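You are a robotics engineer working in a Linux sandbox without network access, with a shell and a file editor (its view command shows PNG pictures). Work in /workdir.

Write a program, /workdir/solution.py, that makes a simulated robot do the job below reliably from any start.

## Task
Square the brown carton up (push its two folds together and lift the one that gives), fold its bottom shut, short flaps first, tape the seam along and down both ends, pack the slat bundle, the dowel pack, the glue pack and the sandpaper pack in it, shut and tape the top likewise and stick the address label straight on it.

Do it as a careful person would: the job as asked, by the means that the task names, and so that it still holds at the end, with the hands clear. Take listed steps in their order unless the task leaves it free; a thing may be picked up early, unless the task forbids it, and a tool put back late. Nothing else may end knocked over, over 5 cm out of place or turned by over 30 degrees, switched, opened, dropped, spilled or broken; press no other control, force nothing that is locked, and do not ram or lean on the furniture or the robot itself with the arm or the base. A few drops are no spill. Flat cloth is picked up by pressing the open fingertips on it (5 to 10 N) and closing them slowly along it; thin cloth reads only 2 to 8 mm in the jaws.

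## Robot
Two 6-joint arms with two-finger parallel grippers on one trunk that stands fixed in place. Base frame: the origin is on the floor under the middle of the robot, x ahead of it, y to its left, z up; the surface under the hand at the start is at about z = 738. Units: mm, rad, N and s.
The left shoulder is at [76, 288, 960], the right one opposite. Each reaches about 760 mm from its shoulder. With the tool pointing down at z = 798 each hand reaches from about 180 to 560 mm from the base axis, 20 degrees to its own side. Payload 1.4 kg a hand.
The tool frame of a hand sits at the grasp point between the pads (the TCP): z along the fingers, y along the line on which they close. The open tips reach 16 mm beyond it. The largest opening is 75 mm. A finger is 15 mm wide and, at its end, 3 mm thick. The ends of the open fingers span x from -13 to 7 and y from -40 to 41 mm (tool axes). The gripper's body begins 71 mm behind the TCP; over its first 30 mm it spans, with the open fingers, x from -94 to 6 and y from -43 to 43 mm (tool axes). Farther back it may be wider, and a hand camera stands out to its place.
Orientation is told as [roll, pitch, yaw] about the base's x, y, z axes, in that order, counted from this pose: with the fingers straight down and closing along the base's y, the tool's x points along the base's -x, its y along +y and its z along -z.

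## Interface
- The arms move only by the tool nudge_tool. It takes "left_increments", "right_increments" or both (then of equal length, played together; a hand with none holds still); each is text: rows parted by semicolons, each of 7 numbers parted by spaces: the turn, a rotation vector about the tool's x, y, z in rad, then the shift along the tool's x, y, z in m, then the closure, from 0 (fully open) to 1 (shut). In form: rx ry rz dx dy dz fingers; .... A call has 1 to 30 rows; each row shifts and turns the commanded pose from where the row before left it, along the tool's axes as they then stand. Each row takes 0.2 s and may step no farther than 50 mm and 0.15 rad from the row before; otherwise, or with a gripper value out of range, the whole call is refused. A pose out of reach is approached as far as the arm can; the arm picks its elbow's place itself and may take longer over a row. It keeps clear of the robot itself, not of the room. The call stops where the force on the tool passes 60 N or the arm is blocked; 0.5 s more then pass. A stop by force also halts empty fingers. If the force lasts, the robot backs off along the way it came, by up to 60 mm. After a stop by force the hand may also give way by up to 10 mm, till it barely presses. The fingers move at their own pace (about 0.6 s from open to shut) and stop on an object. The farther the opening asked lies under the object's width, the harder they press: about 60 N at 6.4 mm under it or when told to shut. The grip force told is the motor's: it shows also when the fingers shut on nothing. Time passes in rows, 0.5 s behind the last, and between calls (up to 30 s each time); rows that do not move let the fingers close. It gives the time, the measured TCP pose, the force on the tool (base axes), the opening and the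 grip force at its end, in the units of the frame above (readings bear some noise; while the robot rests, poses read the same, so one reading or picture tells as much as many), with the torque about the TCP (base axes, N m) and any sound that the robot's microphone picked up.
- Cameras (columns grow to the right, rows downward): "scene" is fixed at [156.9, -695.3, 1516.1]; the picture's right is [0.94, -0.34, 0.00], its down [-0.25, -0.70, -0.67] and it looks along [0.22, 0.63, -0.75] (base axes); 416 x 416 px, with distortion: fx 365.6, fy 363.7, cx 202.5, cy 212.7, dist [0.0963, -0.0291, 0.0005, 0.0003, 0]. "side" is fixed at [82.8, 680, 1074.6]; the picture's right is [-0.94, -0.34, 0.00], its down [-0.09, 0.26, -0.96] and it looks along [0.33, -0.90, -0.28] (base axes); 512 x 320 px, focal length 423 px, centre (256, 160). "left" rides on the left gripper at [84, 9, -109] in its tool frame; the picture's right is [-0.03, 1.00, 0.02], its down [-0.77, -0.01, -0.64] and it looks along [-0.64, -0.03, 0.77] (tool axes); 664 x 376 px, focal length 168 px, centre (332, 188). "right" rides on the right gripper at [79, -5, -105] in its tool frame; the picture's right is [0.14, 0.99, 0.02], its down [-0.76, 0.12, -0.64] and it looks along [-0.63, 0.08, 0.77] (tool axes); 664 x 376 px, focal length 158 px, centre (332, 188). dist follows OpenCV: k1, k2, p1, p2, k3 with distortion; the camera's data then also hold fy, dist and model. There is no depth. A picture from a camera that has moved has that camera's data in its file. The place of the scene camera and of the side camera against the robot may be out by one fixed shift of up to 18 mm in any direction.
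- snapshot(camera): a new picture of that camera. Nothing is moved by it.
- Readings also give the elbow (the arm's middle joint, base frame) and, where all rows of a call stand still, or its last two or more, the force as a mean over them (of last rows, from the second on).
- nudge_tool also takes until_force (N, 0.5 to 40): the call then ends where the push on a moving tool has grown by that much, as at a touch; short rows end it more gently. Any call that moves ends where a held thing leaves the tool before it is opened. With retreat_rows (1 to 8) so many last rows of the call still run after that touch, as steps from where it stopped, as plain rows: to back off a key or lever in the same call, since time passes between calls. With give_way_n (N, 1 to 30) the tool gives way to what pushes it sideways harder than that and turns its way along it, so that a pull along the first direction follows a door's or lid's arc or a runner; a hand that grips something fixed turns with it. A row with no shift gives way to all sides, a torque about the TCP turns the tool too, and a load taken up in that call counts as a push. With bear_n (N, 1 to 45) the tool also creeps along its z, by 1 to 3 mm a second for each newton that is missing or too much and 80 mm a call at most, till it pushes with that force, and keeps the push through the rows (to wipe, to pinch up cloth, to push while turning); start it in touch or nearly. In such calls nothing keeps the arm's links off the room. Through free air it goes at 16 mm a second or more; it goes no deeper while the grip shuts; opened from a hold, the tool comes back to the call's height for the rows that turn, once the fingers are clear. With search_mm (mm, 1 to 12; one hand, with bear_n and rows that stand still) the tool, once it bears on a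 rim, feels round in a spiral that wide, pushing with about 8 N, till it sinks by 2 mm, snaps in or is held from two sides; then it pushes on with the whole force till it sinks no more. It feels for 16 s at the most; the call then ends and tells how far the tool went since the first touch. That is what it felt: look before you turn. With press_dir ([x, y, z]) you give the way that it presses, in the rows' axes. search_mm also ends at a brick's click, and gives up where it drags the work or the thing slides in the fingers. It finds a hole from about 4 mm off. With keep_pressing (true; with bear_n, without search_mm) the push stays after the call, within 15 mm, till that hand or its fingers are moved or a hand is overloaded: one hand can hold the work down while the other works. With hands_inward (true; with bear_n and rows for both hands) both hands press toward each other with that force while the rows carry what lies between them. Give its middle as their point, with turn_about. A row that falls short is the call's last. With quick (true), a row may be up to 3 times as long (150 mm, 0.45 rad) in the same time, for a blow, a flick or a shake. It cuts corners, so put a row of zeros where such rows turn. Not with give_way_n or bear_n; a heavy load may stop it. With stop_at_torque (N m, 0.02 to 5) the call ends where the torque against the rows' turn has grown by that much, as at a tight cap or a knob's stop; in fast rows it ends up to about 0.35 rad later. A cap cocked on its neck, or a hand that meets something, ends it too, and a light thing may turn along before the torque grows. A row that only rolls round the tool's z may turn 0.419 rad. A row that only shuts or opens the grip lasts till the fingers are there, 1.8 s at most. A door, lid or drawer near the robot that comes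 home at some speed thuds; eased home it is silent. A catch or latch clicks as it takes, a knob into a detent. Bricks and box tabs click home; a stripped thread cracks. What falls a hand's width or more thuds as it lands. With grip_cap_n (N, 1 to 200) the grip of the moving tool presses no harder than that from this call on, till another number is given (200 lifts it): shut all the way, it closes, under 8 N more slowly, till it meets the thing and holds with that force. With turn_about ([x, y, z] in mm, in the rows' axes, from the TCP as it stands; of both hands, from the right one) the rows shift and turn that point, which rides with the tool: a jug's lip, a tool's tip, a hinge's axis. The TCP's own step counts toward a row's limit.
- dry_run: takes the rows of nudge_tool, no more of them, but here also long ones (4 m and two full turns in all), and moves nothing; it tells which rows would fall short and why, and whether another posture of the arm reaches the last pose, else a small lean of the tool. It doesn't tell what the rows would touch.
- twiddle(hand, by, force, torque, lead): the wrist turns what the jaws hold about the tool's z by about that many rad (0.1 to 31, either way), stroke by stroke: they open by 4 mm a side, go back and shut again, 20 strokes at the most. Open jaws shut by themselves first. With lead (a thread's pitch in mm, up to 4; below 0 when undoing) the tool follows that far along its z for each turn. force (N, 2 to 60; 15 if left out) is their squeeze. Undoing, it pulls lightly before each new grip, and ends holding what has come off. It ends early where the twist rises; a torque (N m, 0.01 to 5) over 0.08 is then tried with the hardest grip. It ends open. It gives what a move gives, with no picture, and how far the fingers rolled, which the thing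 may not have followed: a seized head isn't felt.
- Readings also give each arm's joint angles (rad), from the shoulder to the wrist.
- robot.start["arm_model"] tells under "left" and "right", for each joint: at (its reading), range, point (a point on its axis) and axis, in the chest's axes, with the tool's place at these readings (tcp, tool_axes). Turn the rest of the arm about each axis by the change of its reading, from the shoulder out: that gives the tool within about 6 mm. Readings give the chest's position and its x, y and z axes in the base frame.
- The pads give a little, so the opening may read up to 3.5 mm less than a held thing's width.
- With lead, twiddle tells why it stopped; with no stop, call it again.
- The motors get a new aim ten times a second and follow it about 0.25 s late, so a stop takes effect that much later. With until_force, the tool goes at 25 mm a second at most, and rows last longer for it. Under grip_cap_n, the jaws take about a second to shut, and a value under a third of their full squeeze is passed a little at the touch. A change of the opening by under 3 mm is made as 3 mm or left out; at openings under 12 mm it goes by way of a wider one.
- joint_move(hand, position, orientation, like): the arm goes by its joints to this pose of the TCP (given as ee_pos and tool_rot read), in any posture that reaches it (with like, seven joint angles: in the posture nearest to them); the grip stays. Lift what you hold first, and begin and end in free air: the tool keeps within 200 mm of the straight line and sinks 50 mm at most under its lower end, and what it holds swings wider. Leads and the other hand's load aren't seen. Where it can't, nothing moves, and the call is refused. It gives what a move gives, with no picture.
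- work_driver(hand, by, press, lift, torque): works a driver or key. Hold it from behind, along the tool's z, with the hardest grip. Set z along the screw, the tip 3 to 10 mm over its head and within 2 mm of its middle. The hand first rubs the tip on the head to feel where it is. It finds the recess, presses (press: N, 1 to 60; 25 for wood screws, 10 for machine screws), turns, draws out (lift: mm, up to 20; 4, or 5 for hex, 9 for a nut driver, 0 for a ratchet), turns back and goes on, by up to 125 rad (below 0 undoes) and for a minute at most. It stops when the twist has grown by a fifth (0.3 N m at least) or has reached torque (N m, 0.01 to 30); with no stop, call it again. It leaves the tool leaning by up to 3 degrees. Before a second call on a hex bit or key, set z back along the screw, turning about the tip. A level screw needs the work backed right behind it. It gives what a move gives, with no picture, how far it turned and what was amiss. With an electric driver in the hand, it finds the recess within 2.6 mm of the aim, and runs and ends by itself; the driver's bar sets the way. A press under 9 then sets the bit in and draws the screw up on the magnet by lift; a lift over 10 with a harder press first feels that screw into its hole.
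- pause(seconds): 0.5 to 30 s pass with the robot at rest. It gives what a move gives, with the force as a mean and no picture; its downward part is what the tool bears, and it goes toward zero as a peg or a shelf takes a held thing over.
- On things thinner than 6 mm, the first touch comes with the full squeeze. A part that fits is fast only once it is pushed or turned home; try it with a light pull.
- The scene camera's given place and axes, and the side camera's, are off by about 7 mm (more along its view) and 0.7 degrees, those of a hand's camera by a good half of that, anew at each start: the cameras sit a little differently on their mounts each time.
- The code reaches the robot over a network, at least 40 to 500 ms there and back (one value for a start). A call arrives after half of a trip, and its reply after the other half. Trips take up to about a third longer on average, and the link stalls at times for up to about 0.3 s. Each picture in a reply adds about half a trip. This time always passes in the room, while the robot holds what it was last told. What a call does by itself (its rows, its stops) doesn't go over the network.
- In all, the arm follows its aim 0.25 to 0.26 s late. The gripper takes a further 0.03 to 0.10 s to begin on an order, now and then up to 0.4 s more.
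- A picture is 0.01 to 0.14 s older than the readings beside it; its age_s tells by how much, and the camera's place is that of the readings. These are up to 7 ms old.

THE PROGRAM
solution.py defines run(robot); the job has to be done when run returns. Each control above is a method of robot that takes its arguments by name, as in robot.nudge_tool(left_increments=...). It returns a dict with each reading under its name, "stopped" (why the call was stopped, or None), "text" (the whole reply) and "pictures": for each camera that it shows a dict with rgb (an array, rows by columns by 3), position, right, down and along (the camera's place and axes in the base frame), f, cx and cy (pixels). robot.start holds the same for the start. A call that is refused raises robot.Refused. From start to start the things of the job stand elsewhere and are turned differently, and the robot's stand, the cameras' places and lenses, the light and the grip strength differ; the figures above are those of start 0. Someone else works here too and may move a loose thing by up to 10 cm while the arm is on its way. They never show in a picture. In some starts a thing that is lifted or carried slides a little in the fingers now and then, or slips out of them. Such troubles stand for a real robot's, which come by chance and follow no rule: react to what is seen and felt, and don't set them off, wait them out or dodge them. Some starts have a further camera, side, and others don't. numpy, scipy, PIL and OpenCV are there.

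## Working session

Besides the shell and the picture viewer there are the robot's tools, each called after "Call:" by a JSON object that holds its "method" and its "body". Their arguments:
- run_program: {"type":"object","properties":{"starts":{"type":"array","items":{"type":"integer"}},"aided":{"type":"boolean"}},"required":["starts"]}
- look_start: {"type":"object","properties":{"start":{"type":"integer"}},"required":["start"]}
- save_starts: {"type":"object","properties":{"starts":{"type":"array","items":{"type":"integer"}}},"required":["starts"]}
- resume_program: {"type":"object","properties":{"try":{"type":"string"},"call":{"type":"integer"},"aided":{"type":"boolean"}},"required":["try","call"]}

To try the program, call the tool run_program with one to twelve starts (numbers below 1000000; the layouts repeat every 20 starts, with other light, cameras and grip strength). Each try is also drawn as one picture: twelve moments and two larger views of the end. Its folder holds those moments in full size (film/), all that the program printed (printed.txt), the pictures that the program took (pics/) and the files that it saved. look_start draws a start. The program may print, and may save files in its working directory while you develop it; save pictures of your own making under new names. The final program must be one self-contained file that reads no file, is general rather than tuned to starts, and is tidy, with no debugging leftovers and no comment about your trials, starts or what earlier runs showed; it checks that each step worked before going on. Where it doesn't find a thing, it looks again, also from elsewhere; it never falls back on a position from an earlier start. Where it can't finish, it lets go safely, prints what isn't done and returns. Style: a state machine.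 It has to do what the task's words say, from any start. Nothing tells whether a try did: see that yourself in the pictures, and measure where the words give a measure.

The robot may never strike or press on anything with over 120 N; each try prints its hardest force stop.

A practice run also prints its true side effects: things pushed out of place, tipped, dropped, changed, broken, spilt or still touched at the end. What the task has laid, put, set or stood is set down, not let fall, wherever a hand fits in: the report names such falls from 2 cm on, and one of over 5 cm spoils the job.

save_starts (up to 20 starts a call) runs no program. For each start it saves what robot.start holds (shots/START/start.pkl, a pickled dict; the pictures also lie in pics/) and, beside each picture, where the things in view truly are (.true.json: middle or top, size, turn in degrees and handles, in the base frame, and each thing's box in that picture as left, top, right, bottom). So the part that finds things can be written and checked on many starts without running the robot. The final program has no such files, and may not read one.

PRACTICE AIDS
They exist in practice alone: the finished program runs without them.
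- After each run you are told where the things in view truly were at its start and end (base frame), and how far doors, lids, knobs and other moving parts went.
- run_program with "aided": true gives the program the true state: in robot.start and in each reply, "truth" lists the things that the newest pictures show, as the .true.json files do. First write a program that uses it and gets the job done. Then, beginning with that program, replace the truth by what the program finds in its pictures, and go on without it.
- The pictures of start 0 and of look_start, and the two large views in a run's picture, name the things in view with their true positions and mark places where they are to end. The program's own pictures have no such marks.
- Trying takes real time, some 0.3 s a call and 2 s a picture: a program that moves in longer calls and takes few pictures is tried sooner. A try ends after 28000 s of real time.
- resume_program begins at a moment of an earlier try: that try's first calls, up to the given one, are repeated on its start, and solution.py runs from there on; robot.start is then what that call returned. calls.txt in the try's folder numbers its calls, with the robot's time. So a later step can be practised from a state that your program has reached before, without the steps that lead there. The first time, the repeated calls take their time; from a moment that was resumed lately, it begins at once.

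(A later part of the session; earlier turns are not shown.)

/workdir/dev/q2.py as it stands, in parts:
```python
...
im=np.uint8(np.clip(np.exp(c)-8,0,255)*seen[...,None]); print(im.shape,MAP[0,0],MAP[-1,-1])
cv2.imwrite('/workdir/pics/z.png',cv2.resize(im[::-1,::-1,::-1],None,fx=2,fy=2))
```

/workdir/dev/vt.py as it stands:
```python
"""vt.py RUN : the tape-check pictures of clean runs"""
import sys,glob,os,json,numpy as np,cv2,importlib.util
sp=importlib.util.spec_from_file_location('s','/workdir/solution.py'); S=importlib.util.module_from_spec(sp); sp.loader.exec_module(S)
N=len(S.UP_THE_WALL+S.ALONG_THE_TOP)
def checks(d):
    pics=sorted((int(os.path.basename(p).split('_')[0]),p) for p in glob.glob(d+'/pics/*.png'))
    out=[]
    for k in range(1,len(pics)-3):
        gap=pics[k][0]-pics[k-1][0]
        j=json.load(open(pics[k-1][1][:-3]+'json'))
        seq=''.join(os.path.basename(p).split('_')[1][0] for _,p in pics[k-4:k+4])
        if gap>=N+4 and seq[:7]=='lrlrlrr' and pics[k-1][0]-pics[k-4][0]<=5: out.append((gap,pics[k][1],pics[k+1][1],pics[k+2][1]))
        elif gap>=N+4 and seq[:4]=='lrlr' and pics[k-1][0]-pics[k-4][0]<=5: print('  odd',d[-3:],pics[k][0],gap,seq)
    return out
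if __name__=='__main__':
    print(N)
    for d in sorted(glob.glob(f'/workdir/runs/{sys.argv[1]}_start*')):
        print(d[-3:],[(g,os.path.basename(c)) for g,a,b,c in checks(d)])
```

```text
truly, at the start (base frame, mm): brown carton middle [412.0, -93.0, 738.0], turned -84.0 degrees; slat bundle middle [380.0, 155.0, 748.0], turned 173.0 degrees; brown carton inside top [367.0, -98.0, 825.0], turned -84.0 degrees; dowel pack middle [625.0, -21.0, 754.0], turned -53.0 degrees; glue pack middle [542.0, 182.0, 755.0], turned -47.0 degrees; sandpaper pack middle [424.0, 291.0, 750.0], turned -135.0 degrees; address label middle [603.0, -431.0, 812.0], turned -123.0 degrees; brown carton back bottom flap middle [337.0, -273.0, 748.0], turned to 0.0 degrees (shut 90.0, open 0.0); brown carton front bottom flap middle [319.0, -104.0, 738.0], turned to 0.0 degrees (shut 90.0, open 0.0); brown carton back wall middle [431.0, -262.0, 748.0], turned to 178.0 degrees (shut 90.0, open 0.0); brown carton left bottom flap middle [319.0, -69.0, 745.0], turned to 0.0 degrees (shut 90.0, open 0.0); brown carton left wall middle [408.0, -59.0, 745.0], turned to 2.0 degrees (shut 90.0, open 0.0); brown carton back top flap middle [524.0, -252.0, 748.0], turned to 0.0 degrees (shut 90.0, open 0.0); brown carton front top flap middle [505.0, -83.0, 738.0], turned to 0.0 degrees (shut 90.0, open 0.0); brown carton left top flap middle [497.0, -49.0, 745.0], turned to 0.0 degrees (shut 90.0, open 0.0); red tape gun middle [315.0, -515.0, 766.0], turned 58.0 degrees
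truly, at the end (base frame, mm): brown carton middle [296.0, -40.0, 873.0], turned -62.0 degrees; slat bundle middle [401.0, 458.0, 748.0], turned 180.0 degrees; brown carton inside top [373.0, 0.0, 918.0], turned -62.0 degrees; dowel pack middle [625.0, -21.0, 754.0], turned -53.0 degrees; glue pack middle [362.0, 377.0, 755.0], turned 0.0 degrees; sandpaper pack middle [560.0, 340.0, 750.0], turned -80.0 degrees; address label middle [603.0, -432.0, 812.0], turned -123.0 degrees; brown carton right wall middle [432.0, -111.0, 873.0], turned to 87.7 degrees (shut 90.0, open 0.0); brown carton left wall middle [318.0, 105.0, 873.0], turned to 87.7 degrees (shut 90.0, open 0.0); brown carton right bottom flap middle [413.0, -72.0, 918.0], turned to 92.4 degrees (shut 90.0, open 0.0); brown carton left bottom flap middle [336.0, 66.0, 915.0], turned to 95.9 degrees (shut 90.0, open 0.0); label feeder middle [624.0, -446.0, 774.0], turned -123.0 degrees; brown carton front bottom flap middle [327.0, -24.0, 950.0], turned to 53.3 degrees (shut 90.0, open 0.0); brown carton back bottom flap middle [423.0, 19.0, 950.0], turned to 52.6 degrees (shut 90.0, open 0.0); brown carton right top flap middle [432.0, -111.0, 783.0], turned to -0.5 degrees (shut 90.0, open 0.0); brown carton left top flap middle [318.0, 104.0, 783.0], turned to 1.2 degrees (shut 90.0, open 0.0)
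truly, parts that move: brown carton back bottom flap turns from 90 (shut) to 0 (open) degrees: 0 at the start, -23.1 to 90.3 on the way, 52.6 at the end; brown carton front bottom flap turns from 90 (shut) to 0 (open) degrees: 0 at the start, 0 to 90.4 on the way, 53.3 at the end; brown carton back wall turns from 90 (shut) to 0 (open) degrees: 178 at the start, 45 to 178 on the way, 92.3 at the end; brown carton left bottom flap turns from 90 (shut) to 0 (open) degrees: 0 at the start, -0.6 to 159.3 on the way, 95.9 at the end; brown carton left wall turns from 90 (shut) to 0 (open) degrees: 2 at the start, 2 to 135 on the way, 87.7 at the end; brown carton back top flap turns from 90 (shut) to 0 (open) degrees: 0 at the start, 0 to 4 on the way, 1.7 at the end; brown carton front top flap turns from 90 (shut) to 0 (open) degrees: 0 at the start, -0.6 to 3 on the way, 1.7 at the end; brown carton left top flap turns from 90 (shut) to 0 (open) degrees: 0 at the start, 0 to 3.1 on the way, 1.2 at the end
tape: the move ended early: stopped in row 3 (right hand): the held thing left the tool; the commanded pose is now the measured one
ready gun: there is no room to push it along
ready gun: the tape gun has moved
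ready gun: there is no room to push it along
ready gun: there is no room to push it along
ready gun: there is no room to push it along
ready gun: there is no room to push it along
ready gun: there is no room to push it along
ready gun: there is no room to push it along
ready gun: there is no room to push it along
Not done: shutting and taping its bottom, packing it, shutting and taping its top, sticking the label on

start 291: the program ran to its end; ended at 364 s after 222 calls; force stops 0; side effects: none; picture: runs/104_start291/film.png
truly, at the start (base frame, mm): brown carton middle [355.0, -125.0, 747.0], turned -74.0 degrees; slat bundle middle [339.0, 62.0, 757.0], turned 10.0 degrees; brown carton inside top [312.0, -137.0, 834.0], turned -74.0 degrees; dowel pack middle [491.0, 251.0, 761.0], turned 164.0 degrees; glue pack middle [354.0, 172.0, 762.0], turned -174.0 degrees; sandpaper pack middle [606.0, 200.0, 757.0], turned 120.0 degrees; address label middle [635.0, -484.0, 821.0], turned -101.0 degrees; brown carton back wall middle [401.0, -288.0, 757.0], turned to 178.0 degrees (shut 90.0, open 0.0); brown carton back bottom flap middle [311.0, -314.0, 757.0], turned to 0.0 degrees (shut 90.0, open 0.0); brown carton front bottom flap middle [264.0, -150.0, 747.0], turned to 0.0 degrees (shut 90.0, open 0.0); brown carton left wall middle [345.0, -91.0, 754.0], turned to 2.0 degrees (shut 90.0, open 0.0); brown carton left bottom flap middle [258.0, -116.0, 754.0], turned to 0.0 degrees (shut 90.0, open 0.0); brown carton back top flap middle [491.0, -262.0, 757.0], turned to 0.0 degrees (shut 90.0, open 0.0); brown carton front top flap middle [445.0, -99.0, 747.0], turned to 0.0 degrees (shut 90.0, open 0.0); brown carton left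 top flap middle [431.0, -66.0, 754.0], turned to 0.0 degrees (shut 90.0, open 0.0); red tape gun middle [425.0, -556.0, 775.0], turned 68.0 degrees
truly, at the end (base frame, mm): brown carton middle [383.0, 105.0, 747.0], turned -91.0 degrees; slat bundle middle [323.0, 400.0, 757.0], turned 0.0 degrees; brown carton inside top [338.0, 106.0, 834.0], turned -91.0 degrees; dowel pack middle [455.0, 320.0, 761.0], turned -98.0 degrees; glue pack middle [242.0, 298.0, 762.0], turned 100.0 degrees; sandpaper pack middle [563.0, 379.0, 757.0], turned -100.0 degrees; address label middle [635.0, -484.0, 821.0], turned -101.0 degrees; red tape gun middle [425.0, -556.0, 775.0], turned 68.0 degrees; brown carton left wall middle [384.0, 141.0, 754.0], turned to 2.0 degrees (shut 90.0, open 0.0); label feeder middle [660.0, -489.0, 783.0], turned -101.0 degrees; brown carton left bottom flap middle [294.0, 143.0, 754.0], turned to 0.1 degrees (shut 90.0, open 0.0); brown carton left top flap middle [474.0, 138.0, 754.0], turned to 0.1 degrees (shut 90.0, open 0.0); brown carton right wall middle [378.0, -100.0, 750.0], turned to 2.0 degrees (shut 90.0, open 0.0)
truly, parts that move: brown carton back wall turns from 90 (shut) to 0 (open) degrees: 178 at the start, 178 to 178 on the way, 178 at the end; brown carton back bottom flap turns from 90 (shut) to 0 (open) degrees: 0 at the start, 0 to 0.3 on the way, 0.3 at the end; brown carton front bottom flap turns from 90 (shut) to 0 (open) degrees: 0 at the start, 0 to 0 on the way, 0 at the end; brown carton left wall turns from 90 (shut) to 0 (open) degrees: 2 at the start, 2 to 2 on the way, 2 at the end; brown carton left bottom flap turns from 90 (shut) to 0 (open) degrees: 0 at the start, 0 to 0.1 on the way, 0.1 at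 the end; brown carton back top flap turns from 90 (shut) to 0 (open) degrees: 0 at the start, 0 to 0.3 on the way, 0.3 at the end; brown carton front top flap turns from 90 (shut) to 0 (open) degrees: 0 at the start, 0 to 0 on the way, 0 at the end; brown carton left top flap turns from 90 (shut) to 0 (open) degrees: 0 at the start, 0 to 0.1 on the way, 0.1 at the end
clear space: the move ended early: stopped in row 1 (left hand): the held thing left the tool; the commanded pose is now the measured one
square: the fold hasn't given
square: the fingers have come down on something
square: the fingers have come down on something
square: the fingers have come down on something
square: the fingers have come down on something
square: the fingers have come down on something
Not done: squaring the carton, shutting and taping its bottom, packing it, shutting and taping its top, sticking the label on

start 294: the program ran to its end; ended at 1070 s after 513 calls; force stops 0; side effects: none; picture: runs/104_start294/film.png
truly, at the start (base frame, mm): brown carton middle [249.0, -142.0, 735.0], turned -121.0 degrees; slat bundle middle [428.0, 175.0, 745.0], turned 142.0 degrees; brown carton inside top [211.0, -120.0, 822.0], turned -121.0 degrees; dowel pack middle [444.0, -17.0, 749.0], turned -74.0 degrees; glue pack middle [581.0, -81.0, 750.0], turned -62.0 degrees; sandpaper pack middle [413.0, -267.0, 745.0], turned -138.0 degrees; address label middle [254.0, -546.0, 809.0], turned -121.0 degrees; brown carton back top flap middle [244.0, -336.0, 745.0], turned to 0.0 degrees (shut 90.0, open 0.0); brown carton front top flap middle [330.0, -190.0, 735.0], turned to 0.0 degrees (shut 90.0, open 0.0); brown carton left top flap middle [345.0,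 -158.0, 742.0], turned to 0.0 degrees (shut 90.0, open 0.0); brown carton back wall middle [163.0, -289.0, 745.0], turned to 178.0 degrees (shut 90.0, open 0.0); brown carton left wall middle [267.0, -112.0, 742.0], turned to 2.0 degrees (shut 90.0, open 0.0); brown carton back bottom flap middle [82.0, -241.0, 745.0], turned to 0.0 degrees (shut 90.0, open 0.0); carton leaflet middle [605.0, -393.0, 866.0], turned -121.0 degrees; label feeder middle [277.0, -559.0, 771.0], turned -121.0 degrees; brown carton front bottom flap middle [168.0, -95.0, 735.0], turned to 0.0 degrees (shut 90.0, open 0.0)
truly, at the end (base frame, mm): brown carton middle [298.0, -38.0, 870.0], turned -70.0 degrees; slat bundle middle [583.0, 216.0, 745.0], turned 120.0 degrees; brown carton inside top [379.0, -8.0, 915.0], turned -70.0 degrees; dowel pack middle [364.0, -460.0, 749.0], turned 141.0 degrees; glue pack middle [387.0, -642.0, 750.0], turned -120.0 degrees; sandpaper pack middle [411.0, -380.0, 745.0], turned 178.0 degrees; address label middle [254.0, -546.0, 809.0], turned -121.0 degrees; label feeder middle [277.0, -559.0, 771.0], turned -121.0 degrees; carton leaflet middle [606.0, -394.0, 866.0], turned -121.0 degrees; brown carton right wall middle [423.0, -125.0, 870.0], turned to 87.7 degrees (shut 90.0, open 0.0); brown carton left wall middle [338.0, 103.0, 870.0], turned to 87.7 degrees (shut 90.0, open 0.0); brown carton right bottom flap middle [409.0, -84.0, 912.0], turned to 95.9 degrees (shut 90.0, open 0.0); brown carton left bottom flap middle [352.0, 62.0, 916.0], turned to 91.0 degrees (shut 90.0, open 0.0); brown carton front bottom flap middle [330.0, -26.0, 947.0], turned to 52.5 degrees (shut 90.0, open 0.0); brown carton right top flap middle [423.0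, -125.0, 780.0], turned to -0.1 degrees (shut 90.0, open 0.0); brown carton left top flap middle [339.0, 103.0, 780.0], turned to 0.9 degrees (shut 90.0, open 0.0)
truly, parts that move: brown carton back top flap turns from 90 (shut) to 0 (open) degrees: 0 at the start, 0 to 1.4 on the way, 0.8 at the end; brown carton front top flap turns from 90 (shut) to 0 (open) degrees: 0 at the start, -0.4 to 1 on the way, 0.3 at the end; brown carton left top flap turns from 90 (shut) to 0 (open) degrees: 0 at the start, 0 to 1 on the way, 0.9 at the end; brown carton back wall turns from 90 (shut) to 0 (open) degrees: 178 at the start, 45 to 178 on the way, 92.3 at the end; brown carton left wall turns from 90 (shut) to 0 (open) degrees: 2 at the start, 2 to 135 on the way, 87.7 at the end; brown carton back bottom flap turns from 90 (shut) to 0 (open) degrees: 0 at the start, -21.6 to 90.4 on the way, 52.3 at the end; brown carton front bottom flap turns from 90 (shut) to 0 (open) degrees: 0 at the start, -2.8 to 90.1 on the way, 52.5 at the end; brown carton left bottom flap turns from 90 (shut) to 0 (open) degrees: 0 at the start, -0.5 to 151 on the way, 91 at the end
clear space: the sandpaper pack has moved
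ready gun: there is no room to turn the tape gun
ready gun: there is no room to turn the tape gun
ready gun: there is no room to turn the tape gun
ready gun: there is no room to turn the tape gun
ready gun: there is no room to turn the tape gun
ready gun: there is no room to turn the tape gun
Not done: shutting and taping its bottom, packing it, shutting and taping its top, sticking the label on

start 296: the program ran to its end; ended at 2445 s after 1093 calls; force stops 0; side effects: none; picture: runs/104_start296/film.png
truly, at the start (base frame, mm): brown carton middle [458.0, 64.0, 751.0], turned -84.0 degrees; slat bundle middle [666.0, 217.0, 761.0], turned 110.0 degrees; brown carton inside top [413.0, 60.0, 838.0], turned -84.0 degrees; dowel pack middle [344.0, 250.0, 764.0], turned -29.0 degrees; glue pack middle [313.0, 464.0, 765.0], turned 139.0 degrees; sandpaper pack middle [551.0, 298.0, 761.0], turned 119.0 degrees; address label middle [631.0, -311.0, 824.0], turned -101.0 degrees; brown carton back bottom flap middle [381.0, -114.0, 761.0], turned to 0.0 degrees (shut 90.0, open 0.0); brown carton front bottom flap middle [364.0, 55.0, 751.0], turned to 0.0 degrees (shut 90.0, open 0.0); brown carton left bottom flap middle [365.0, 90.0, 758.0], turned to 0.0 degrees (shut 90.0, open 0.0); brown carton back wall middle [474.0, -105.0, 761.0], turned to 178.0 degrees (shut 90.0, open 0.0); brown carton left wall middle [454.0, 99.0, 758.0], turned to 2.0 degrees (shut 90.0, open 0.0); brown carton left top flap middle [544.0, 108.0, 758.0], turned to 0.0 degrees (shut 90.0, open 0.0); brown carton back top flap middle [568.0, -96.0, 761.0], turned to 0.0 degrees (shut 90.0, open 0.0); brown carton front top flap middle [551.0, 73.0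, 751.0], turned to 0.0 degrees (shut 90.0, open 0.0); red tape gun middle [417.0, -335.0, 778.0], turned -16.0 degrees
truly, at the end (base frame, mm): brown carton middle [325.0, -28.0, 802.0], turned 115.0 degrees; slat bundle middle [378.0, 15.0, 844.0], turned -79.0 degrees; brown carton inside top [404.0, 9.0, 757.0], turned 115.0 degrees; dowel pack middle [466.0, 17.0, 770.0], turned -60.0 degrees; glue pack middle [355.0, 58.0, 772.0], turned 113.0 degrees; sandpaper pack middle [456.0, 40.0, 795.0], turned 115.0 degrees; address label middle [631.0, -311.0, 824.0], turned -101.0 degrees; red tape gun middle [366.0, -345.0, 778.0], turned -65.0 degrees; brown carton right wall middle [352.0, 119.0, 802.0], turned to 89.8 degrees (shut 90.0, open 0.0); brown carton right top flap middle [370.0, 80.0, 850.0], turned to 87.6 degrees (shut 90.0, open 0.0); label feeder middle [657.0, -316.0, 787.0], turned -101.0 degrees; brown carton left top flap middle [437.0, -62.0, 850.0], turned to 87.4 degrees (shut 90.0, open 0.0); brown carton left wall middle [456.0, -101.0, 802.0], turned to 89.8 degrees (shut 90.0, open 0.0); brown carton back top flap middle [451.0, 32.0, 879.0], turned to 52.4 degrees (shut 90.0, open 0.0); brown carton front top flap middle [350.0, -17.0, 886.0], turned to 39.0 degrees (shut 90.0, open 0.0)
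truly, parts that move: brown carton back bottom flap turns from 90 (shut) to 0 (open) degrees: 0 at the start, -18 to 90.3 on the way, 90 at the end; brown carton front bottom flap turns from 90 (shut) to 0 (open) degrees: 0 at the start, 0 to 90.3 on the way, 90 at the end; brown carton left bottom flap turns from 90 (shut) to 0 (open) degrees: 0 at the start, 0 to 150.6 on the way, 89.7 at the end; brown carton back wall turns from 90 (shut) to 0 (open) degrees: 178 at the start, 45 to 178 on the way, 90.2 at the end; brown carton left wall turns from 90 (shut) to 0 (open) degrees: 2 at the start, 2 to 135 on the way, 89.8 at the end; brown carton left top flap turns from 90 (shut) to 0 (open) degrees: 0 at the start, -17.1 to 114 on the way, 87.4 at the end; brown carton back top flap turns from 90 (shut) to 0 (open) degrees: 0 at the start, -20.3 to 90.3 on the way, 52.4 at the end; brown carton front top flap turns from 90 (shut) to 0 (open) degrees: 0 at the start, -2.5 to 89.1 on the way, 39 at the end
survey: the slat bundle isn't found
Not done: shutting and taping its top, sticking the label on

start 298: the program ran to its end; ended at 1965 s after 978 calls; force stops 0; side effects: none; picture: runs/104_start298/film.png
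truly, at the start (base frame, mm): brown carton middle [313.0, -82.0, 738.0], turned -69.0 degrees; slat bundle middle [371.0, 151.0, 747.0], turned -11.0 degrees; brown carton inside top [271.0, -98.0, 824.0], turned -69.0 degrees; dowel pack middle [588.0, 211.0, 752.0], turned 19.0 degrees; glue pack middle [579.0, -119.0, 753.0], turned 175.0 degrees; sandpaper pack middle [370.0, 251.0, 748.0], turned -121.0 degrees; address label middle [584.0, -389.0, 811.0], turned -97.0 degrees; brown carton back wall middle [375.0, -240.0, 747.0], turned to 178.0 degrees (shut 90.0, open 0.0); brown carton back top flap middle [462.0, -206.0, 747.0], turned to 0.0 degrees (shut 90.0, open 0.0); brown carton back bottom flap middle [288.0, -274.0, 747.0], turned to 0.0 degrees (shut 90.0, open 0.0); brown carton left wall middle [300.0, -49.0, 744.0], turned to 2.0 degrees (shut 90.0, open 0.0); brown carton front top flap middle [400.0, -48.0, 738.0], turned to 0.0 degrees (shut 90.0, open 0.0); brown carton left top flap middle [384.0, -16.0, 744.0], turned to 0.0 degrees (shut 90.0, open 0.0); brown carton front bottom flap middle [226.0, -116.0, 738.0], turned to 0.0 degrees (shut 90.0, open 0.0); brown carton left bottom flap middle [216.0, -82.0, 744.0], turned to 0.0 degrees (shut 90.0, open 0.0); red tape gun middle [329.0, -494.0, 765.0], turned 8.0 degrees
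truly, at the end (base frame, mm): brown carton middle [455.0, 37.0, 788.0], turned -67.0 degrees; slat bundle middle [405.0, 19.0, 755.0], turned 113.0 degrees; brown carton inside top [375.0, 2.0, 744.0], turned -67.0 degrees; dowel pack middle [338.0, 11.0, 758.0], turned 113.0 degrees; glue pack middle [408.0, 13.0, 784.0], turned -66.0 degrees; sandpaper pack middle [336.0, 10.0, 787.0], turned -67.0 degrees; address label middle [339.0, -10.0, 841.0], turned 23.0 degrees; red tape gun middle [319.0, -499.0, 765.0], turned 13.0 degrees; label feeder middle [609.0, -393.0, 773.0], turned -97.0 degrees; brown carton left wall middle [326.0, 114.0, 788.0], turned to 89.9 degrees (shut 90.0, open 0.0); brown carton left top flap middle [344.0, 74.0, 835.0], turned to 89.8 degrees (shut 90.0, open 0.0); brown carton right wall middle [423.0, -110.0, 788.0], turned to 89.9 degrees (shut 90.0, open 0.0); brown carton right top flap middle [406.0, -70.0, 835.0], turned to 89.8 degrees (shut 90.0, open 0.0)
truly, parts that move: brown carton back wall turns from 90 (shut) to 0 (open) degrees: 178 at the start, 45 to 178 on the way, 90.1 at the end; brown carton back top flap turns from 90 (shut) to 0 (open) degrees: 0 at the start, -20.2 to 90.3 on the way, 90.1 at the end; brown carton back bottom flap turns from 90 (shut) to 0 (open) degrees: 0 at the start, -13 to 90.4 on the way, 90 at the end; brown carton left wall turns from 90 (shut) to 0 (open) degrees: 2 at the start, 2 to 135 on the way, 89.9 at the end; brown carton front top flap turns from 90 (shut) to 0 (open) degrees: 0 at the start, -0.9 to 90.3 on the way, 90.1 at the end; brown carton left top flap turns from 90 (shut) to 0 (open) degrees: 0 at the start, 0 to 111.5 on the way, 89.8 at the end; brown carton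 front bottom flap turns from 90 (shut) to 0 (open) degrees: 0 at the start, -0.5 to 90.4 on the way, 90 at the end; brown carton left bottom flap turns from 90 (shut) to 0 (open) degrees: 0 at the start, 0 to 152.3 on the way, 89.7 at the end

start 299: the program ran to its end; ended at 1941 s after 1064 calls; force stops 0; side effects: none; picture: runs/104_start299/film.png
truly, at the start (base frame, mm): brown carton middle [434.0, 152.0, 744.0], turned -98.0 degrees; slat bundle middle [285.0, 339.0, 754.0], turned -148.0 degrees; brown carton inside top [390.0, 158.0, 830.0], turned -98.0 degrees; dowel pack middle [636.0, 142.0, 757.0], turned 73.0 degrees; glue pack middle [547.0, 465.0, 758.0], turned -42.0 degrees; sandpaper pack middle [363.0, 555.0, 754.0], turned 48.0 degrees; address label middle [639.0, -67.0, 817.0], turned -91.0 degrees; brown carton left bottom flap middle [350.0, 199.0, 751.0], turned to 0.0 degrees (shut 90.0, open 0.0); brown carton left wall middle [439.0, 187.0, 751.0], turned to 2.0 degrees (shut 90.0, open 0.0); brown carton front bottom flap middle [341.0, 165.0, 744.0], turned to 0.0 degrees (shut 90.0, open 0.0); red tape gun middle [572.0, -297.0, 771.0], turned 37.0 degrees; brown carton left top flap middle [528.0, 174.0, 751.0], turned to 0.0 degrees (shut 90.0, open 0.0); brown carton front top flap middle [527.0, 139.0, 744.0], turned to 0.0 degrees (shut 90.0, open 0.0); brown carton right bottom flap middle [317.0, -39.0, 747.0], turned to -0.0 degrees (shut 90.0, open 0.0); brown carton right wall middle [406.0, -51.0, 747.0], turned to 2.0 degrees (shut 90.0, open 0.0); brown carton right top flap middle [495.0, -63.0, 747.0], turned to -0.0 degrees (shut 90.0, open 0.0)
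truly, at the end (base frame, mm): brown carton middle [441.0, -61.0, 794.0], turned -123.0 degrees; slat bundle middle [409.0, -31.0, 761.0], turned -125.0 degrees; brown carton inside top [368.0, -13.0, 750.0], turned -123.0 degrees; dowel pack middle [357.0, 13.0, 764.0], turned 51.0 degrees; glue pack middle [418.0, -17.0, 789.0], turned 54.0 degrees; sandpaper pack middle [355.0, 14.0, 791.0], turned 52.0 degrees; address label middle [399.0, -35.0, 847.0], turned -33.0 degrees; red tape gun middle [571.0, -299.0, 771.0], turned 43.0 degrees; brown carton right top flap middle [322.0, -81.0, 841.0], turned to 89.9 degrees (shut 90.0, open 0.0); brown carton right wall middle [300.0, -118.0, 794.0], turned to 87.9 degrees (shut 90.0, open 0.0); brown carton left top flap middle [411.0, 49.0, 841.0], turned to 89.9 degrees (shut 90.0, open 0.0); brown carton left wall middle [433.0, 86.0, 794.0], turned to 87.9 degrees (shut 90.0, open 0.0); brown carton front top flap middle [405.0, -37.0, 845.0], turned to 90.1 degrees (shut 90.0, open 0.0)
truly, parts that move: brown carton left bottom flap turns from 90 (shut) to 0 (open) degrees: 0 at the start, 0 to 161.5 on the way, 89.7 at the end; brown carton left wall turns from 90 (shut) to 0 (open) degrees: 2 at the start, 2 to 135 on the way, 87.9 at the end; brown carton front bottom flap turns from 90 (shut) to 0 (open) degrees: 0 at the start, -3.1 to 90.4 on the way, 90 at the end; brown carton left top flap turns from 90 (shut) to 0 (open) degrees: 0 at the start, 0 to 111.4 on the way, 89.9 at the end; brown carton front top flap turns from 90 (shut) to 0 (open) degrees: 0 at the start, -0.2 to 90.3 on the way, 90.1 at the end; brown carton right bottom flap turns from 90 (shut) to 0 (open) degrees: -0 at the start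, -0.3 to 154.8 on the way, 89.7 at the end; brown carton right wall turns from 90 (shut) to 0 (open) degrees: 2 at the start, 2 to 135 on the way, 87.9 at the end; brown carton right top flap turns from 90 (shut) to 0 (open) degrees: -0 at the start, -0.4 to 109.3 on the way, 89.9 at the end
```

```bash
cd /workdir; ls runs/104_start291/pics | grep png | sort -n | tr '\n' ' ' | sed 's/.png//g'; echo; sed -n '/^    def square(self)/,/^    def stand_up/p' dev/job.py | head -90; sed -n '/^def squaring_poses/,/^def /p' dev/*.py | head -16
```

```text
000_left 000_right 000_scene 000_side 007_left 008_right 011_left 012_right 014_left 015_right 018_left 019_right 021_left 022_right 025_left 026_right 031_left 032_right 034_left 035_right 038_left 039_right 045_left 057_left 059_left 061_left 065_left 076_left 078_left 080_left 084_left 095_left 097_left 099_left 106_left 107_right 117_left 121_right 124_left 138_left 140_right 142_left 144_left 148_left 158_left 160_left 162_left 167_left 168_right 183_left 186_right 190_left 191_right 197_left 199_right 203_left 204_right 210_left 212_right 215_left 216_right 223_left 225_right 228_left 229_right 236_left 238_right 241_left 242_right 248_left 251_right 
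    def square(self):
        if abs(self.carton.shear) < rad(25):
            return self.stand_up
        if self.carton.shear > rad(62):
            self.open_folds()
        self.push_over()
        self.inspect()
        return self.square

    def open_folds(self):
        """Pushes the two folds together, lifts the right one and raises its wall to past upright."""
        arms = self.arms
        poses = squaring_poses(self.carton.place())
        for hand in HANDS:
            arms.grip(hand, 0)
        self.go({h: poses[h][0] for h in HANDS})
        self.glance()
        place = self.carton.place()
        turns = {h: T[0, :3, :3] for h, T in squaring_poses(place).items()}
        beside = lambda h, out, up: self.touching(h, turns[h], apply(place, (-SIDE[h] * out, 0, up)))
        table = self.feel_table(lambda h, up: beside(h, 226, up))
        wanted = np.clip(table["right"], -2, 3) + (5, 4.2, 6)[int(self.setbacks["square"]) % 3]
        height = wanted + 1
        for _ in range(4):
            arms.move({"left": [beside("left", out, table["left"] - 2) for out in (220, 214, 197)],
                       "right": [beside("right", out, height + up) for out, up in ((224, 14), (214, 0), (197, 0))]}, step=5)
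            too_high = arms.tip("right")[2] - self.floor - wanted
            if abs(too_high) < 1.4:
                break
            height -= too_high
        left, right = (arms.tip(h) for h in HANDS)
        span = lambda: np.linalg.norm(arms.tip("right") - arms.tip("left"))
        flat_span, pivot = span(), right - 172 * place[:3, 0] - left

        def let_down(why):
            arms.move({"right": [beside("right", 205, 20), beside("right", 245, 10)]}, step=10)
            raise Trouble(why)

        def raise_to(angle, force):
            hinge = pivot + left + place[:3, 0] * ((arms.tip("left") - left) @ place[:3, 0])
            tip = hinge + 172 * place[:3, :3] @ (math.cos(rad(angle)), 0, math.sin(rad(angle)))
            arms.move({"right": self.touching("right", turns["right"], tip, force * unit(left - tip))}, step=7)
            if np.linalg.norm(arms.tip("left") - left) > 48 or arms.tip("left")[2] > left[2] + 6:
                let_down("the left fingers have slipped off the fold")
            if force >= 10 and arms.force("right") @ place[:3, 0] < 4:
                let_down("the right fingers have slipped off the fold")

        for angle, force in ((0, 5), (8, 7), (8, 12), (9, 16), (10, 20), (11, 24), (12, 28)):
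            raise_to(angle, force)
            if span() < flat_span - 6.5:
                break
        for angle, force in ((22, 10), (35, 6), (50, 4)):
            raise_to(angle, force)
        if span() > flat_span - 20:
            let_down("the fold hasn't given")
        self.carton = self.carton.moved(place @ placed(-87 + 56, 0, 0))._replace(shear=rad(40))
        for angle in (65, 80, 95, 110):
            raise_to(angle, 3)
        arms.wait(2)
        for angle in (95, 80, 65, 55):
            raise_to(angle, 0)
        self.carton = self.carton.moved(place @ placed(-87 + 55, 0, 0))._replace(shear=rad(39))
        arms.move({h: drawn_back(arms.aimed[h], 40) for h in HANDS})
        self.inspect()
        if self.carton.shear > rad(62):
            raise Trouble("the carton hasn't opened")

    def push_over(self):
        """Takes the lying carton's upper fold between open fingers, and holds it far past square so that it springs back to square."""
        arms = self.arms
        foot_of = lambda carton: carton.place() @ placed(122 - 87 * math.sin(carton.shear), 0, 3)
        tilted = lambda tilt: foot[:3, :3] @ aim((math.sin(rad(tilt)), 0, -math.cos(rad(tilt))), -EY)

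        def straddling(angle, force=0.0, out=0.0):
            fold = apply(foot @ about(1, -rad(angle)), (172, 0, -3))
            between_tips = foot[:3, :3] @ (out - 20 - 29 / math.tan(rad(max(angle, 55))), 0, out / 7 - 15)
            return self.touching("right", tilted(-35), fold + between_tips, -force * EZ)

        stopping = lambda out, up: self.touching("left", tilted(48), apply(foot, (-248 - out, 0, up)))
        foot, first = foot_of(self.carton), 90 - math.degrees(self.carton.shear)
        arms.grip("left", 0)
        arms.grip("right", 50)
        self.go({"right": drawn_back(straddling(first, out=22), 60), "left": stopping(20, 45)})
        self.glance()
        foot = foot_of(self.carton)
        arms.move({"left": [stopping(15, 4), stopping(0, -1)]}, step=15)
        arms.move({"right": [drawn_back(straddling(first, out=22), back) for back in (60, 0)]
                   + [straddling(angle) for angle in np.linspace(first, 116, 10)] + [straddling(116, 7)]}, step=15)
        arms.move({"left": [stopping(40, 15), stopping(130, 55)]}, step=20)
        arms.move({"right": [straddling(angle, 7) for angle in np.linspace(116, 137, 5)]})
def squaring_poses(place):
    """The hands beside the folds of the flat carton, and the right one pushing it over."""
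    lean = lambda tilt: place[..., :3, :3] @ aim((math.sin(rad(tilt)), 0, -math.cos(rad(tilt))), -EY)
    at = lambda x, z, tilt: frame((place @ (x, 0, z, 1))[..., :3] - lean(tilt) @ TIP, lean(tilt))
    return {"left": np.stack([at(-228, 45, 50), at(-228, 0, 50), at(-207, 0, 50)], -3),
            "right": np.stack([at(228, 45, -50), at(228, 0, -50), at(-25, 165, -50)], -3)}


class Job(Bench):
    """The states of the job. Each one looks at how things stand, does one step if that is needed, and names the next state."""

    def __init__(self, robot):
        super().__init__(robot)
        self.views, self.places = [], {}
        self.strips, self.label_way, self.label_laid = 0, None, False
        self.visits, self.setbacks, self.interrupted = Counter(), Counter(), None
```

View /workdir/runs/104_start291/film.png

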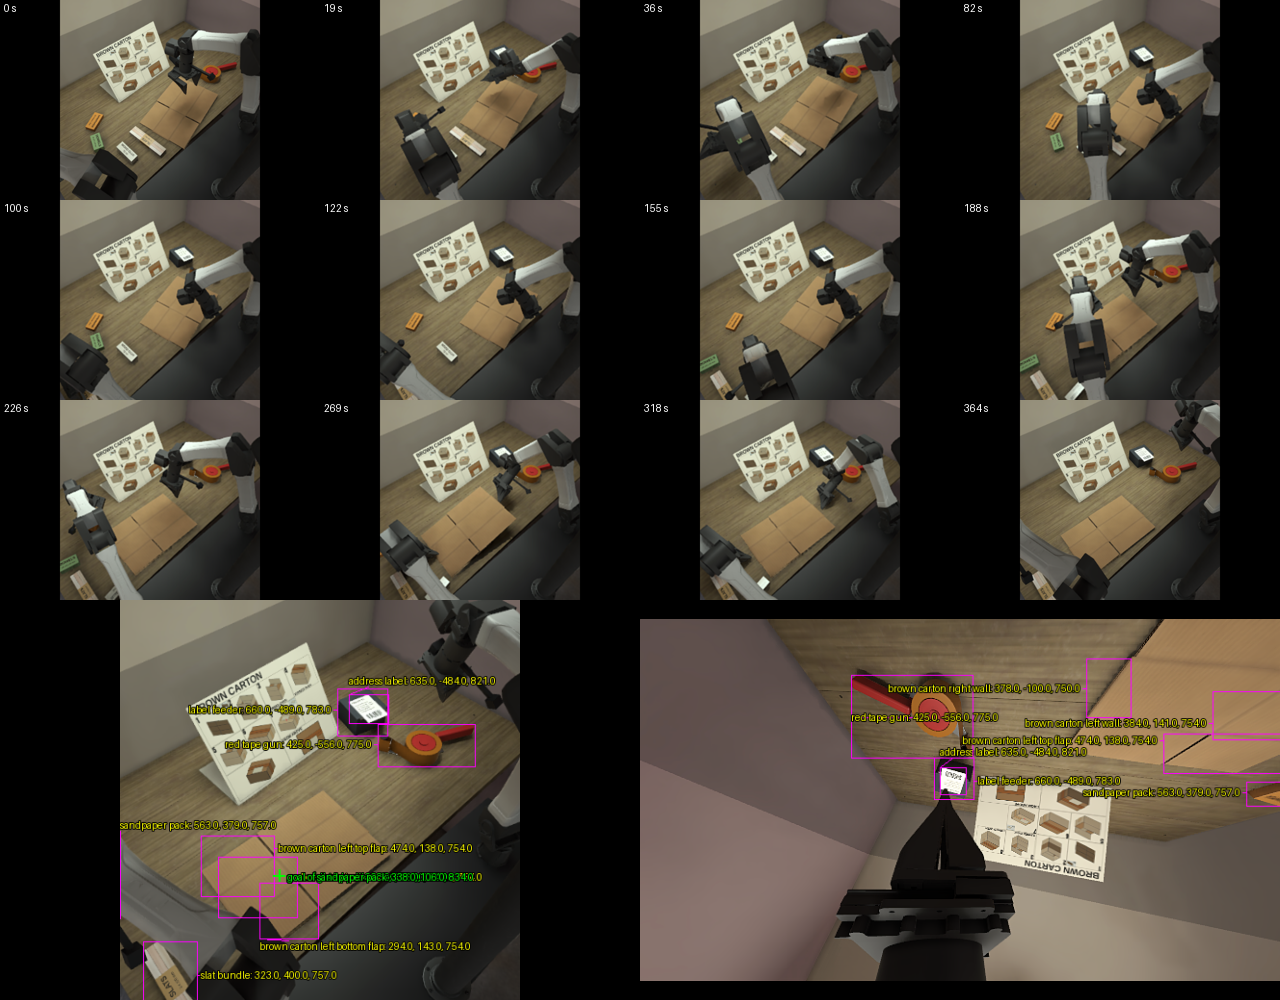

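```bash
cd /workdir/dev && grep -n "def feel_table" *.py | grep -v clean; sed -n '/^    def feel_table/,/^    def [a-z]/p' bench.py; sed -n '/^    def touching/,/^    def [a-z]/p' bench.py; grep -n "feel_table\|self.floor *[-+]\?=\|self.floor =" bench.py job.py | cut -c1-170; sed -n '/^    def survey/,/^    def choose_places/p' job.py; sed -n '/calibrate(views, self.arms.errors/,/^    def take_view/p' bench.py; cat hook.py | grep -n "STOP\|RESUME" | cut -c1-220
```

```text
bench.py:300:    def feel_table(self, poses):
    def feel_table(self, poses):
        """Lowers the fingertips to the table; poses gives each hand's pose at a height. Tells the heights at which they touch."""
        heights = {h: -9.0 for h in HANDS}
        for _ in range(2):
            self.arms.move({h: poses(h, heights[h] - 2) for h in HANDS}, step=10, rows=2)
            heights = {h: self.arms.tip(h)[2] - self.floor for h in HANDS}
        if max(heights.values()) > 12:
            raise Trouble("the fingers have come down on something")
        return heights

    def shove(self, start, goal, contacts, steepness, clamp, scene_at, check):
    def touching(hand, R, point, force=(0, 0, 0), tip=TIP):
        return leaning(hand, frame(point - R @ tip, R), force, tip)

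    @staticmethod
    def shove_options(start, goal, contacts, steepness):
bench.py:67:        self.table, self.floor = None, 740.0
bench.py:151:        self.table, self.floor = find_table(views, height), height
bench.py:300:    def feel_table(self, poses):
bench.py:328:            table = self.feel_table(lambda h, up: pose(h, start, 18, up))
job.py:259:        table = self.feel_table(lambda h, up: beside(h, 226, up))
    def survey(self):
        arms = self.arms
        unknown = [(np.eye(4), vec(2000, 2000, 825)), (placed(1550, 0, 0), vec(1000, 2000, 1020))]
        for hand in sorted(HANDS, key=lambda h: -SIDE[h] * arms.tip(h)[1]):
            arms.travel(hand, tool_pose(hand, HOME), unknown)
            arms.grip(hand, 0)
        swing = -0.01 * len(self.views) * np.eye(6)[0]
        for q in SURVEY:
            paths = {h: arms.route(h, tool_pose(h, q + swing), unknown + [(placed(0, -1000 * SIDE[h], 0), vec(2000, 1000, 3000))], True) for h in HANDS}
            arms.move({h: path or arms.aimed[h] for h, path in paths.items()}, step=45)
            self.views += [arms.look(h) for h in HANDS]
        self.take_stock(self.views)
        self.views = []
        return self.choose_places

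    def choose_places(self):
        errors, height, _ = calibrate(views, self.arms.errors, self.floor, [match_marks], (20, 20, 8, 8, 3, 3, 1.5, 1.5, 1, 1))
        errors, height, _ = calibrate(views, errors, height, [match_grain], (6, 3, 2, 1, 1, 1))
        flat = self.find_all(latest, find_table(views, height), ["tape gun", "flat carton"], 0.1)["flat carton"]
        for tolerances in ((4, 2, 1, 1), (1, 0.5, 0.5, 0.5)):
            errors, height, share = calibrate(views, errors, height, [match_marks, match_grain], tolerances, flat.boxes())
        if share < 0.4:
            raise Trouble("the views of the table don't agree")
        height += GRAIN_DEPTH
        self.table, self.floor = find_table(views, height), height
        self.things = self.find_all(latest, self.table, KINDS, max(least, 0.1))
        self.arms.errors = errors
        self.arms.aimed = {h: self.arms.pose(h) for h in HANDS}
        self.carton = self.last_seen = Carton(0, 0, height, 0, SQUARE, rad(88)).moved(self.things.pop("flat carton").pose)

    @staticmethod
    def find_all(views, table, names, least):
        """Finds the things one by one; of the packs, which are much alike, always the clearest first."""
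        found, (ahead, aside, _) = {}, apply(inverse(table), MAP).transpose(2, 0, 1)
        while len(found) < len(names):
            waiting = [Thing(name) for name in names if name not in found]
            sightings = [(thing, thing.search(views, table, [box for other in found.values() for box in other.boxes()],
                                              {"leaflet": ahead > 0, "label": aside < 150}.get(thing.name, True),
                                              yaw_of(table) + np.radians(HEADINGS.get(thing.name, range(0, 180, 12)))))
                         for thing in (waiting if waiting[0].name in PACKS else waiting[:1])]
            thing, sighting = max(sightings, key=lambda s: s[1][2])
            thing.pose, thing.half, thing.clarity = sighting
            if thing.clarity < least:
                raise Trouble(f"the {thing.name} isn't found")
            found[thing.name] = thing
        return found

    def take_view(self, hand, target, distances=(290, 400), avoid=None, boxes=(), unlike=(), facing=EZ):
139:    global RESUME
140:    if isinstance(RESUME,list): RESUME=min(RESUME,key=lambda R:np.abs(np.subtract(pickle.loads(pickle.load(open(R[0]+'/states.pkl','rb'))[R[1]])['arms']['reading']['right_ee_pos'],robot.start['right_ee_pos'])).max())
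141:    if RESUME:
142:        d=pickle.loads(pickle.load(open(RESUME[0]+'/states.pkl','rb'))[RESUME[1]]); r.start=d['arms']['reading']; job=Dev(r); a=job.arms; a.__dict__.update(d.pop('arms')); job.__dict__.update(d); r.n=RESUME[1]
145:        job.packed=[job.things[n] for n in d['packed']]; job.carton=job.last_seen=Carton(*d['carton']); job.setbacks.clear(); job.visits.clear(); state=getattr(job,RESUME[2] or job.state)
149:        if RESUME[3:]:
150:            r.n=RESUME[3]; a.reading=robot.start; a.command['right']=a.read_pose('right'); a.in_doubt.add('right'); a.opening={'right':0,'left':75.}
160:            if n==STOP[0] and job.strips>=STOP[1] or max(job.setbacks.values(),default=0)>=TROUBLES or job.visits[n]>(45 if n in("stand_up","recover","ready_gun","pack") else 15): LOG('STOP',n); break
169:RESUME=None; STOP=('',0); TROUBLES=3; TRUE_CARTON=False; SAVE=True
```

```bash
cd /workdir/dev && cat > ps.py <<'E'
"""ps.py cols width RUN name name ... RUN name... : sheet of a run's own pictures"""
import sys,glob,cv2,numpy as np
cols,w=int(sys.argv[1]),int(sys.argv[2]); ims=[]
for a in sys.argv[3:]:
    if 'start' in a: d='/workdir/runs/'+a; continue
    p=glob.glob(f'{d}/film/{a[1:]}_*')[0] if a[0]=='f' else glob.glob(f'{d}/pics/{int(a):03d}_*.png')[0]
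    im=cv2.imread(p); im=cv2.resize(im,(w,w*376//664),interpolation=cv2.INTER_AREA); im=np.uint8(255*(np.clip(im/np.percentile(im,99),0,1))**.75)
    cv2.putText(im,d[-3:]+' '+p.split('/')[-1][:-4],(3,14),0,.45,(0,255,255),1); ims.append(im)
while len(ims)%cols: ims.append(0*ims[0])
cv2.imwrite('/workdir/pics/z.png',np.vstack([np.hstack(ims[i:i+cols]) for i in range(0,len(ims),cols)]))
E
for s in 289 296; do ls ../runs/104_start$s/pics | grep png | sort -n | awk -F_ -v s=$s '(s==289&&$1>380)||(s==296&&$1>590&&$1<800)' | tr '\n' ' ' | sed 's/.png//g; s/_left/l/g; s/_right/r/g'; echo; done; python3 - <<'E'
import cv2,numpy as np
cv2.imwrite('/workdir/pics/z.png',np.vstack([cv2.imread(f'/workdir/runs/104_start{s}/film.png')[400:] for s in (289,294)]+[cv2.imread('/workdir/runs/104_start296/film.png')[400:600]]))
E
```

```text
385l 387r 390l 391r 401l 404r 406r 408r 412r 422l 423r 425l 426r 433l 436r 438r 440r 443r 445r 447r 449r 453l 455r 457r 459r 461r 463r 467r 471l 473r 475r 478r 482l 484r 486r 490r 493r 501r 504r 508l 510r 513r 516r 520l 522r 524r 526r 530l 532r 534r 536r 541l 543r 545r 547r 551l 553r 555r 557r 561l 563r 
593l 596r 602l 603r 611l 613r 616l 622l 623r 628l 630l 636l 642l 643r 648l 650l 655l 661l 662r 667l 669l 675l 681l 682r 687l 689l 692l 694r 698l 699r 710l 713r 716l 717r 727l 730r 734l 735r 745l 748r 754l 755r 769l 772r 776l 777r 
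```

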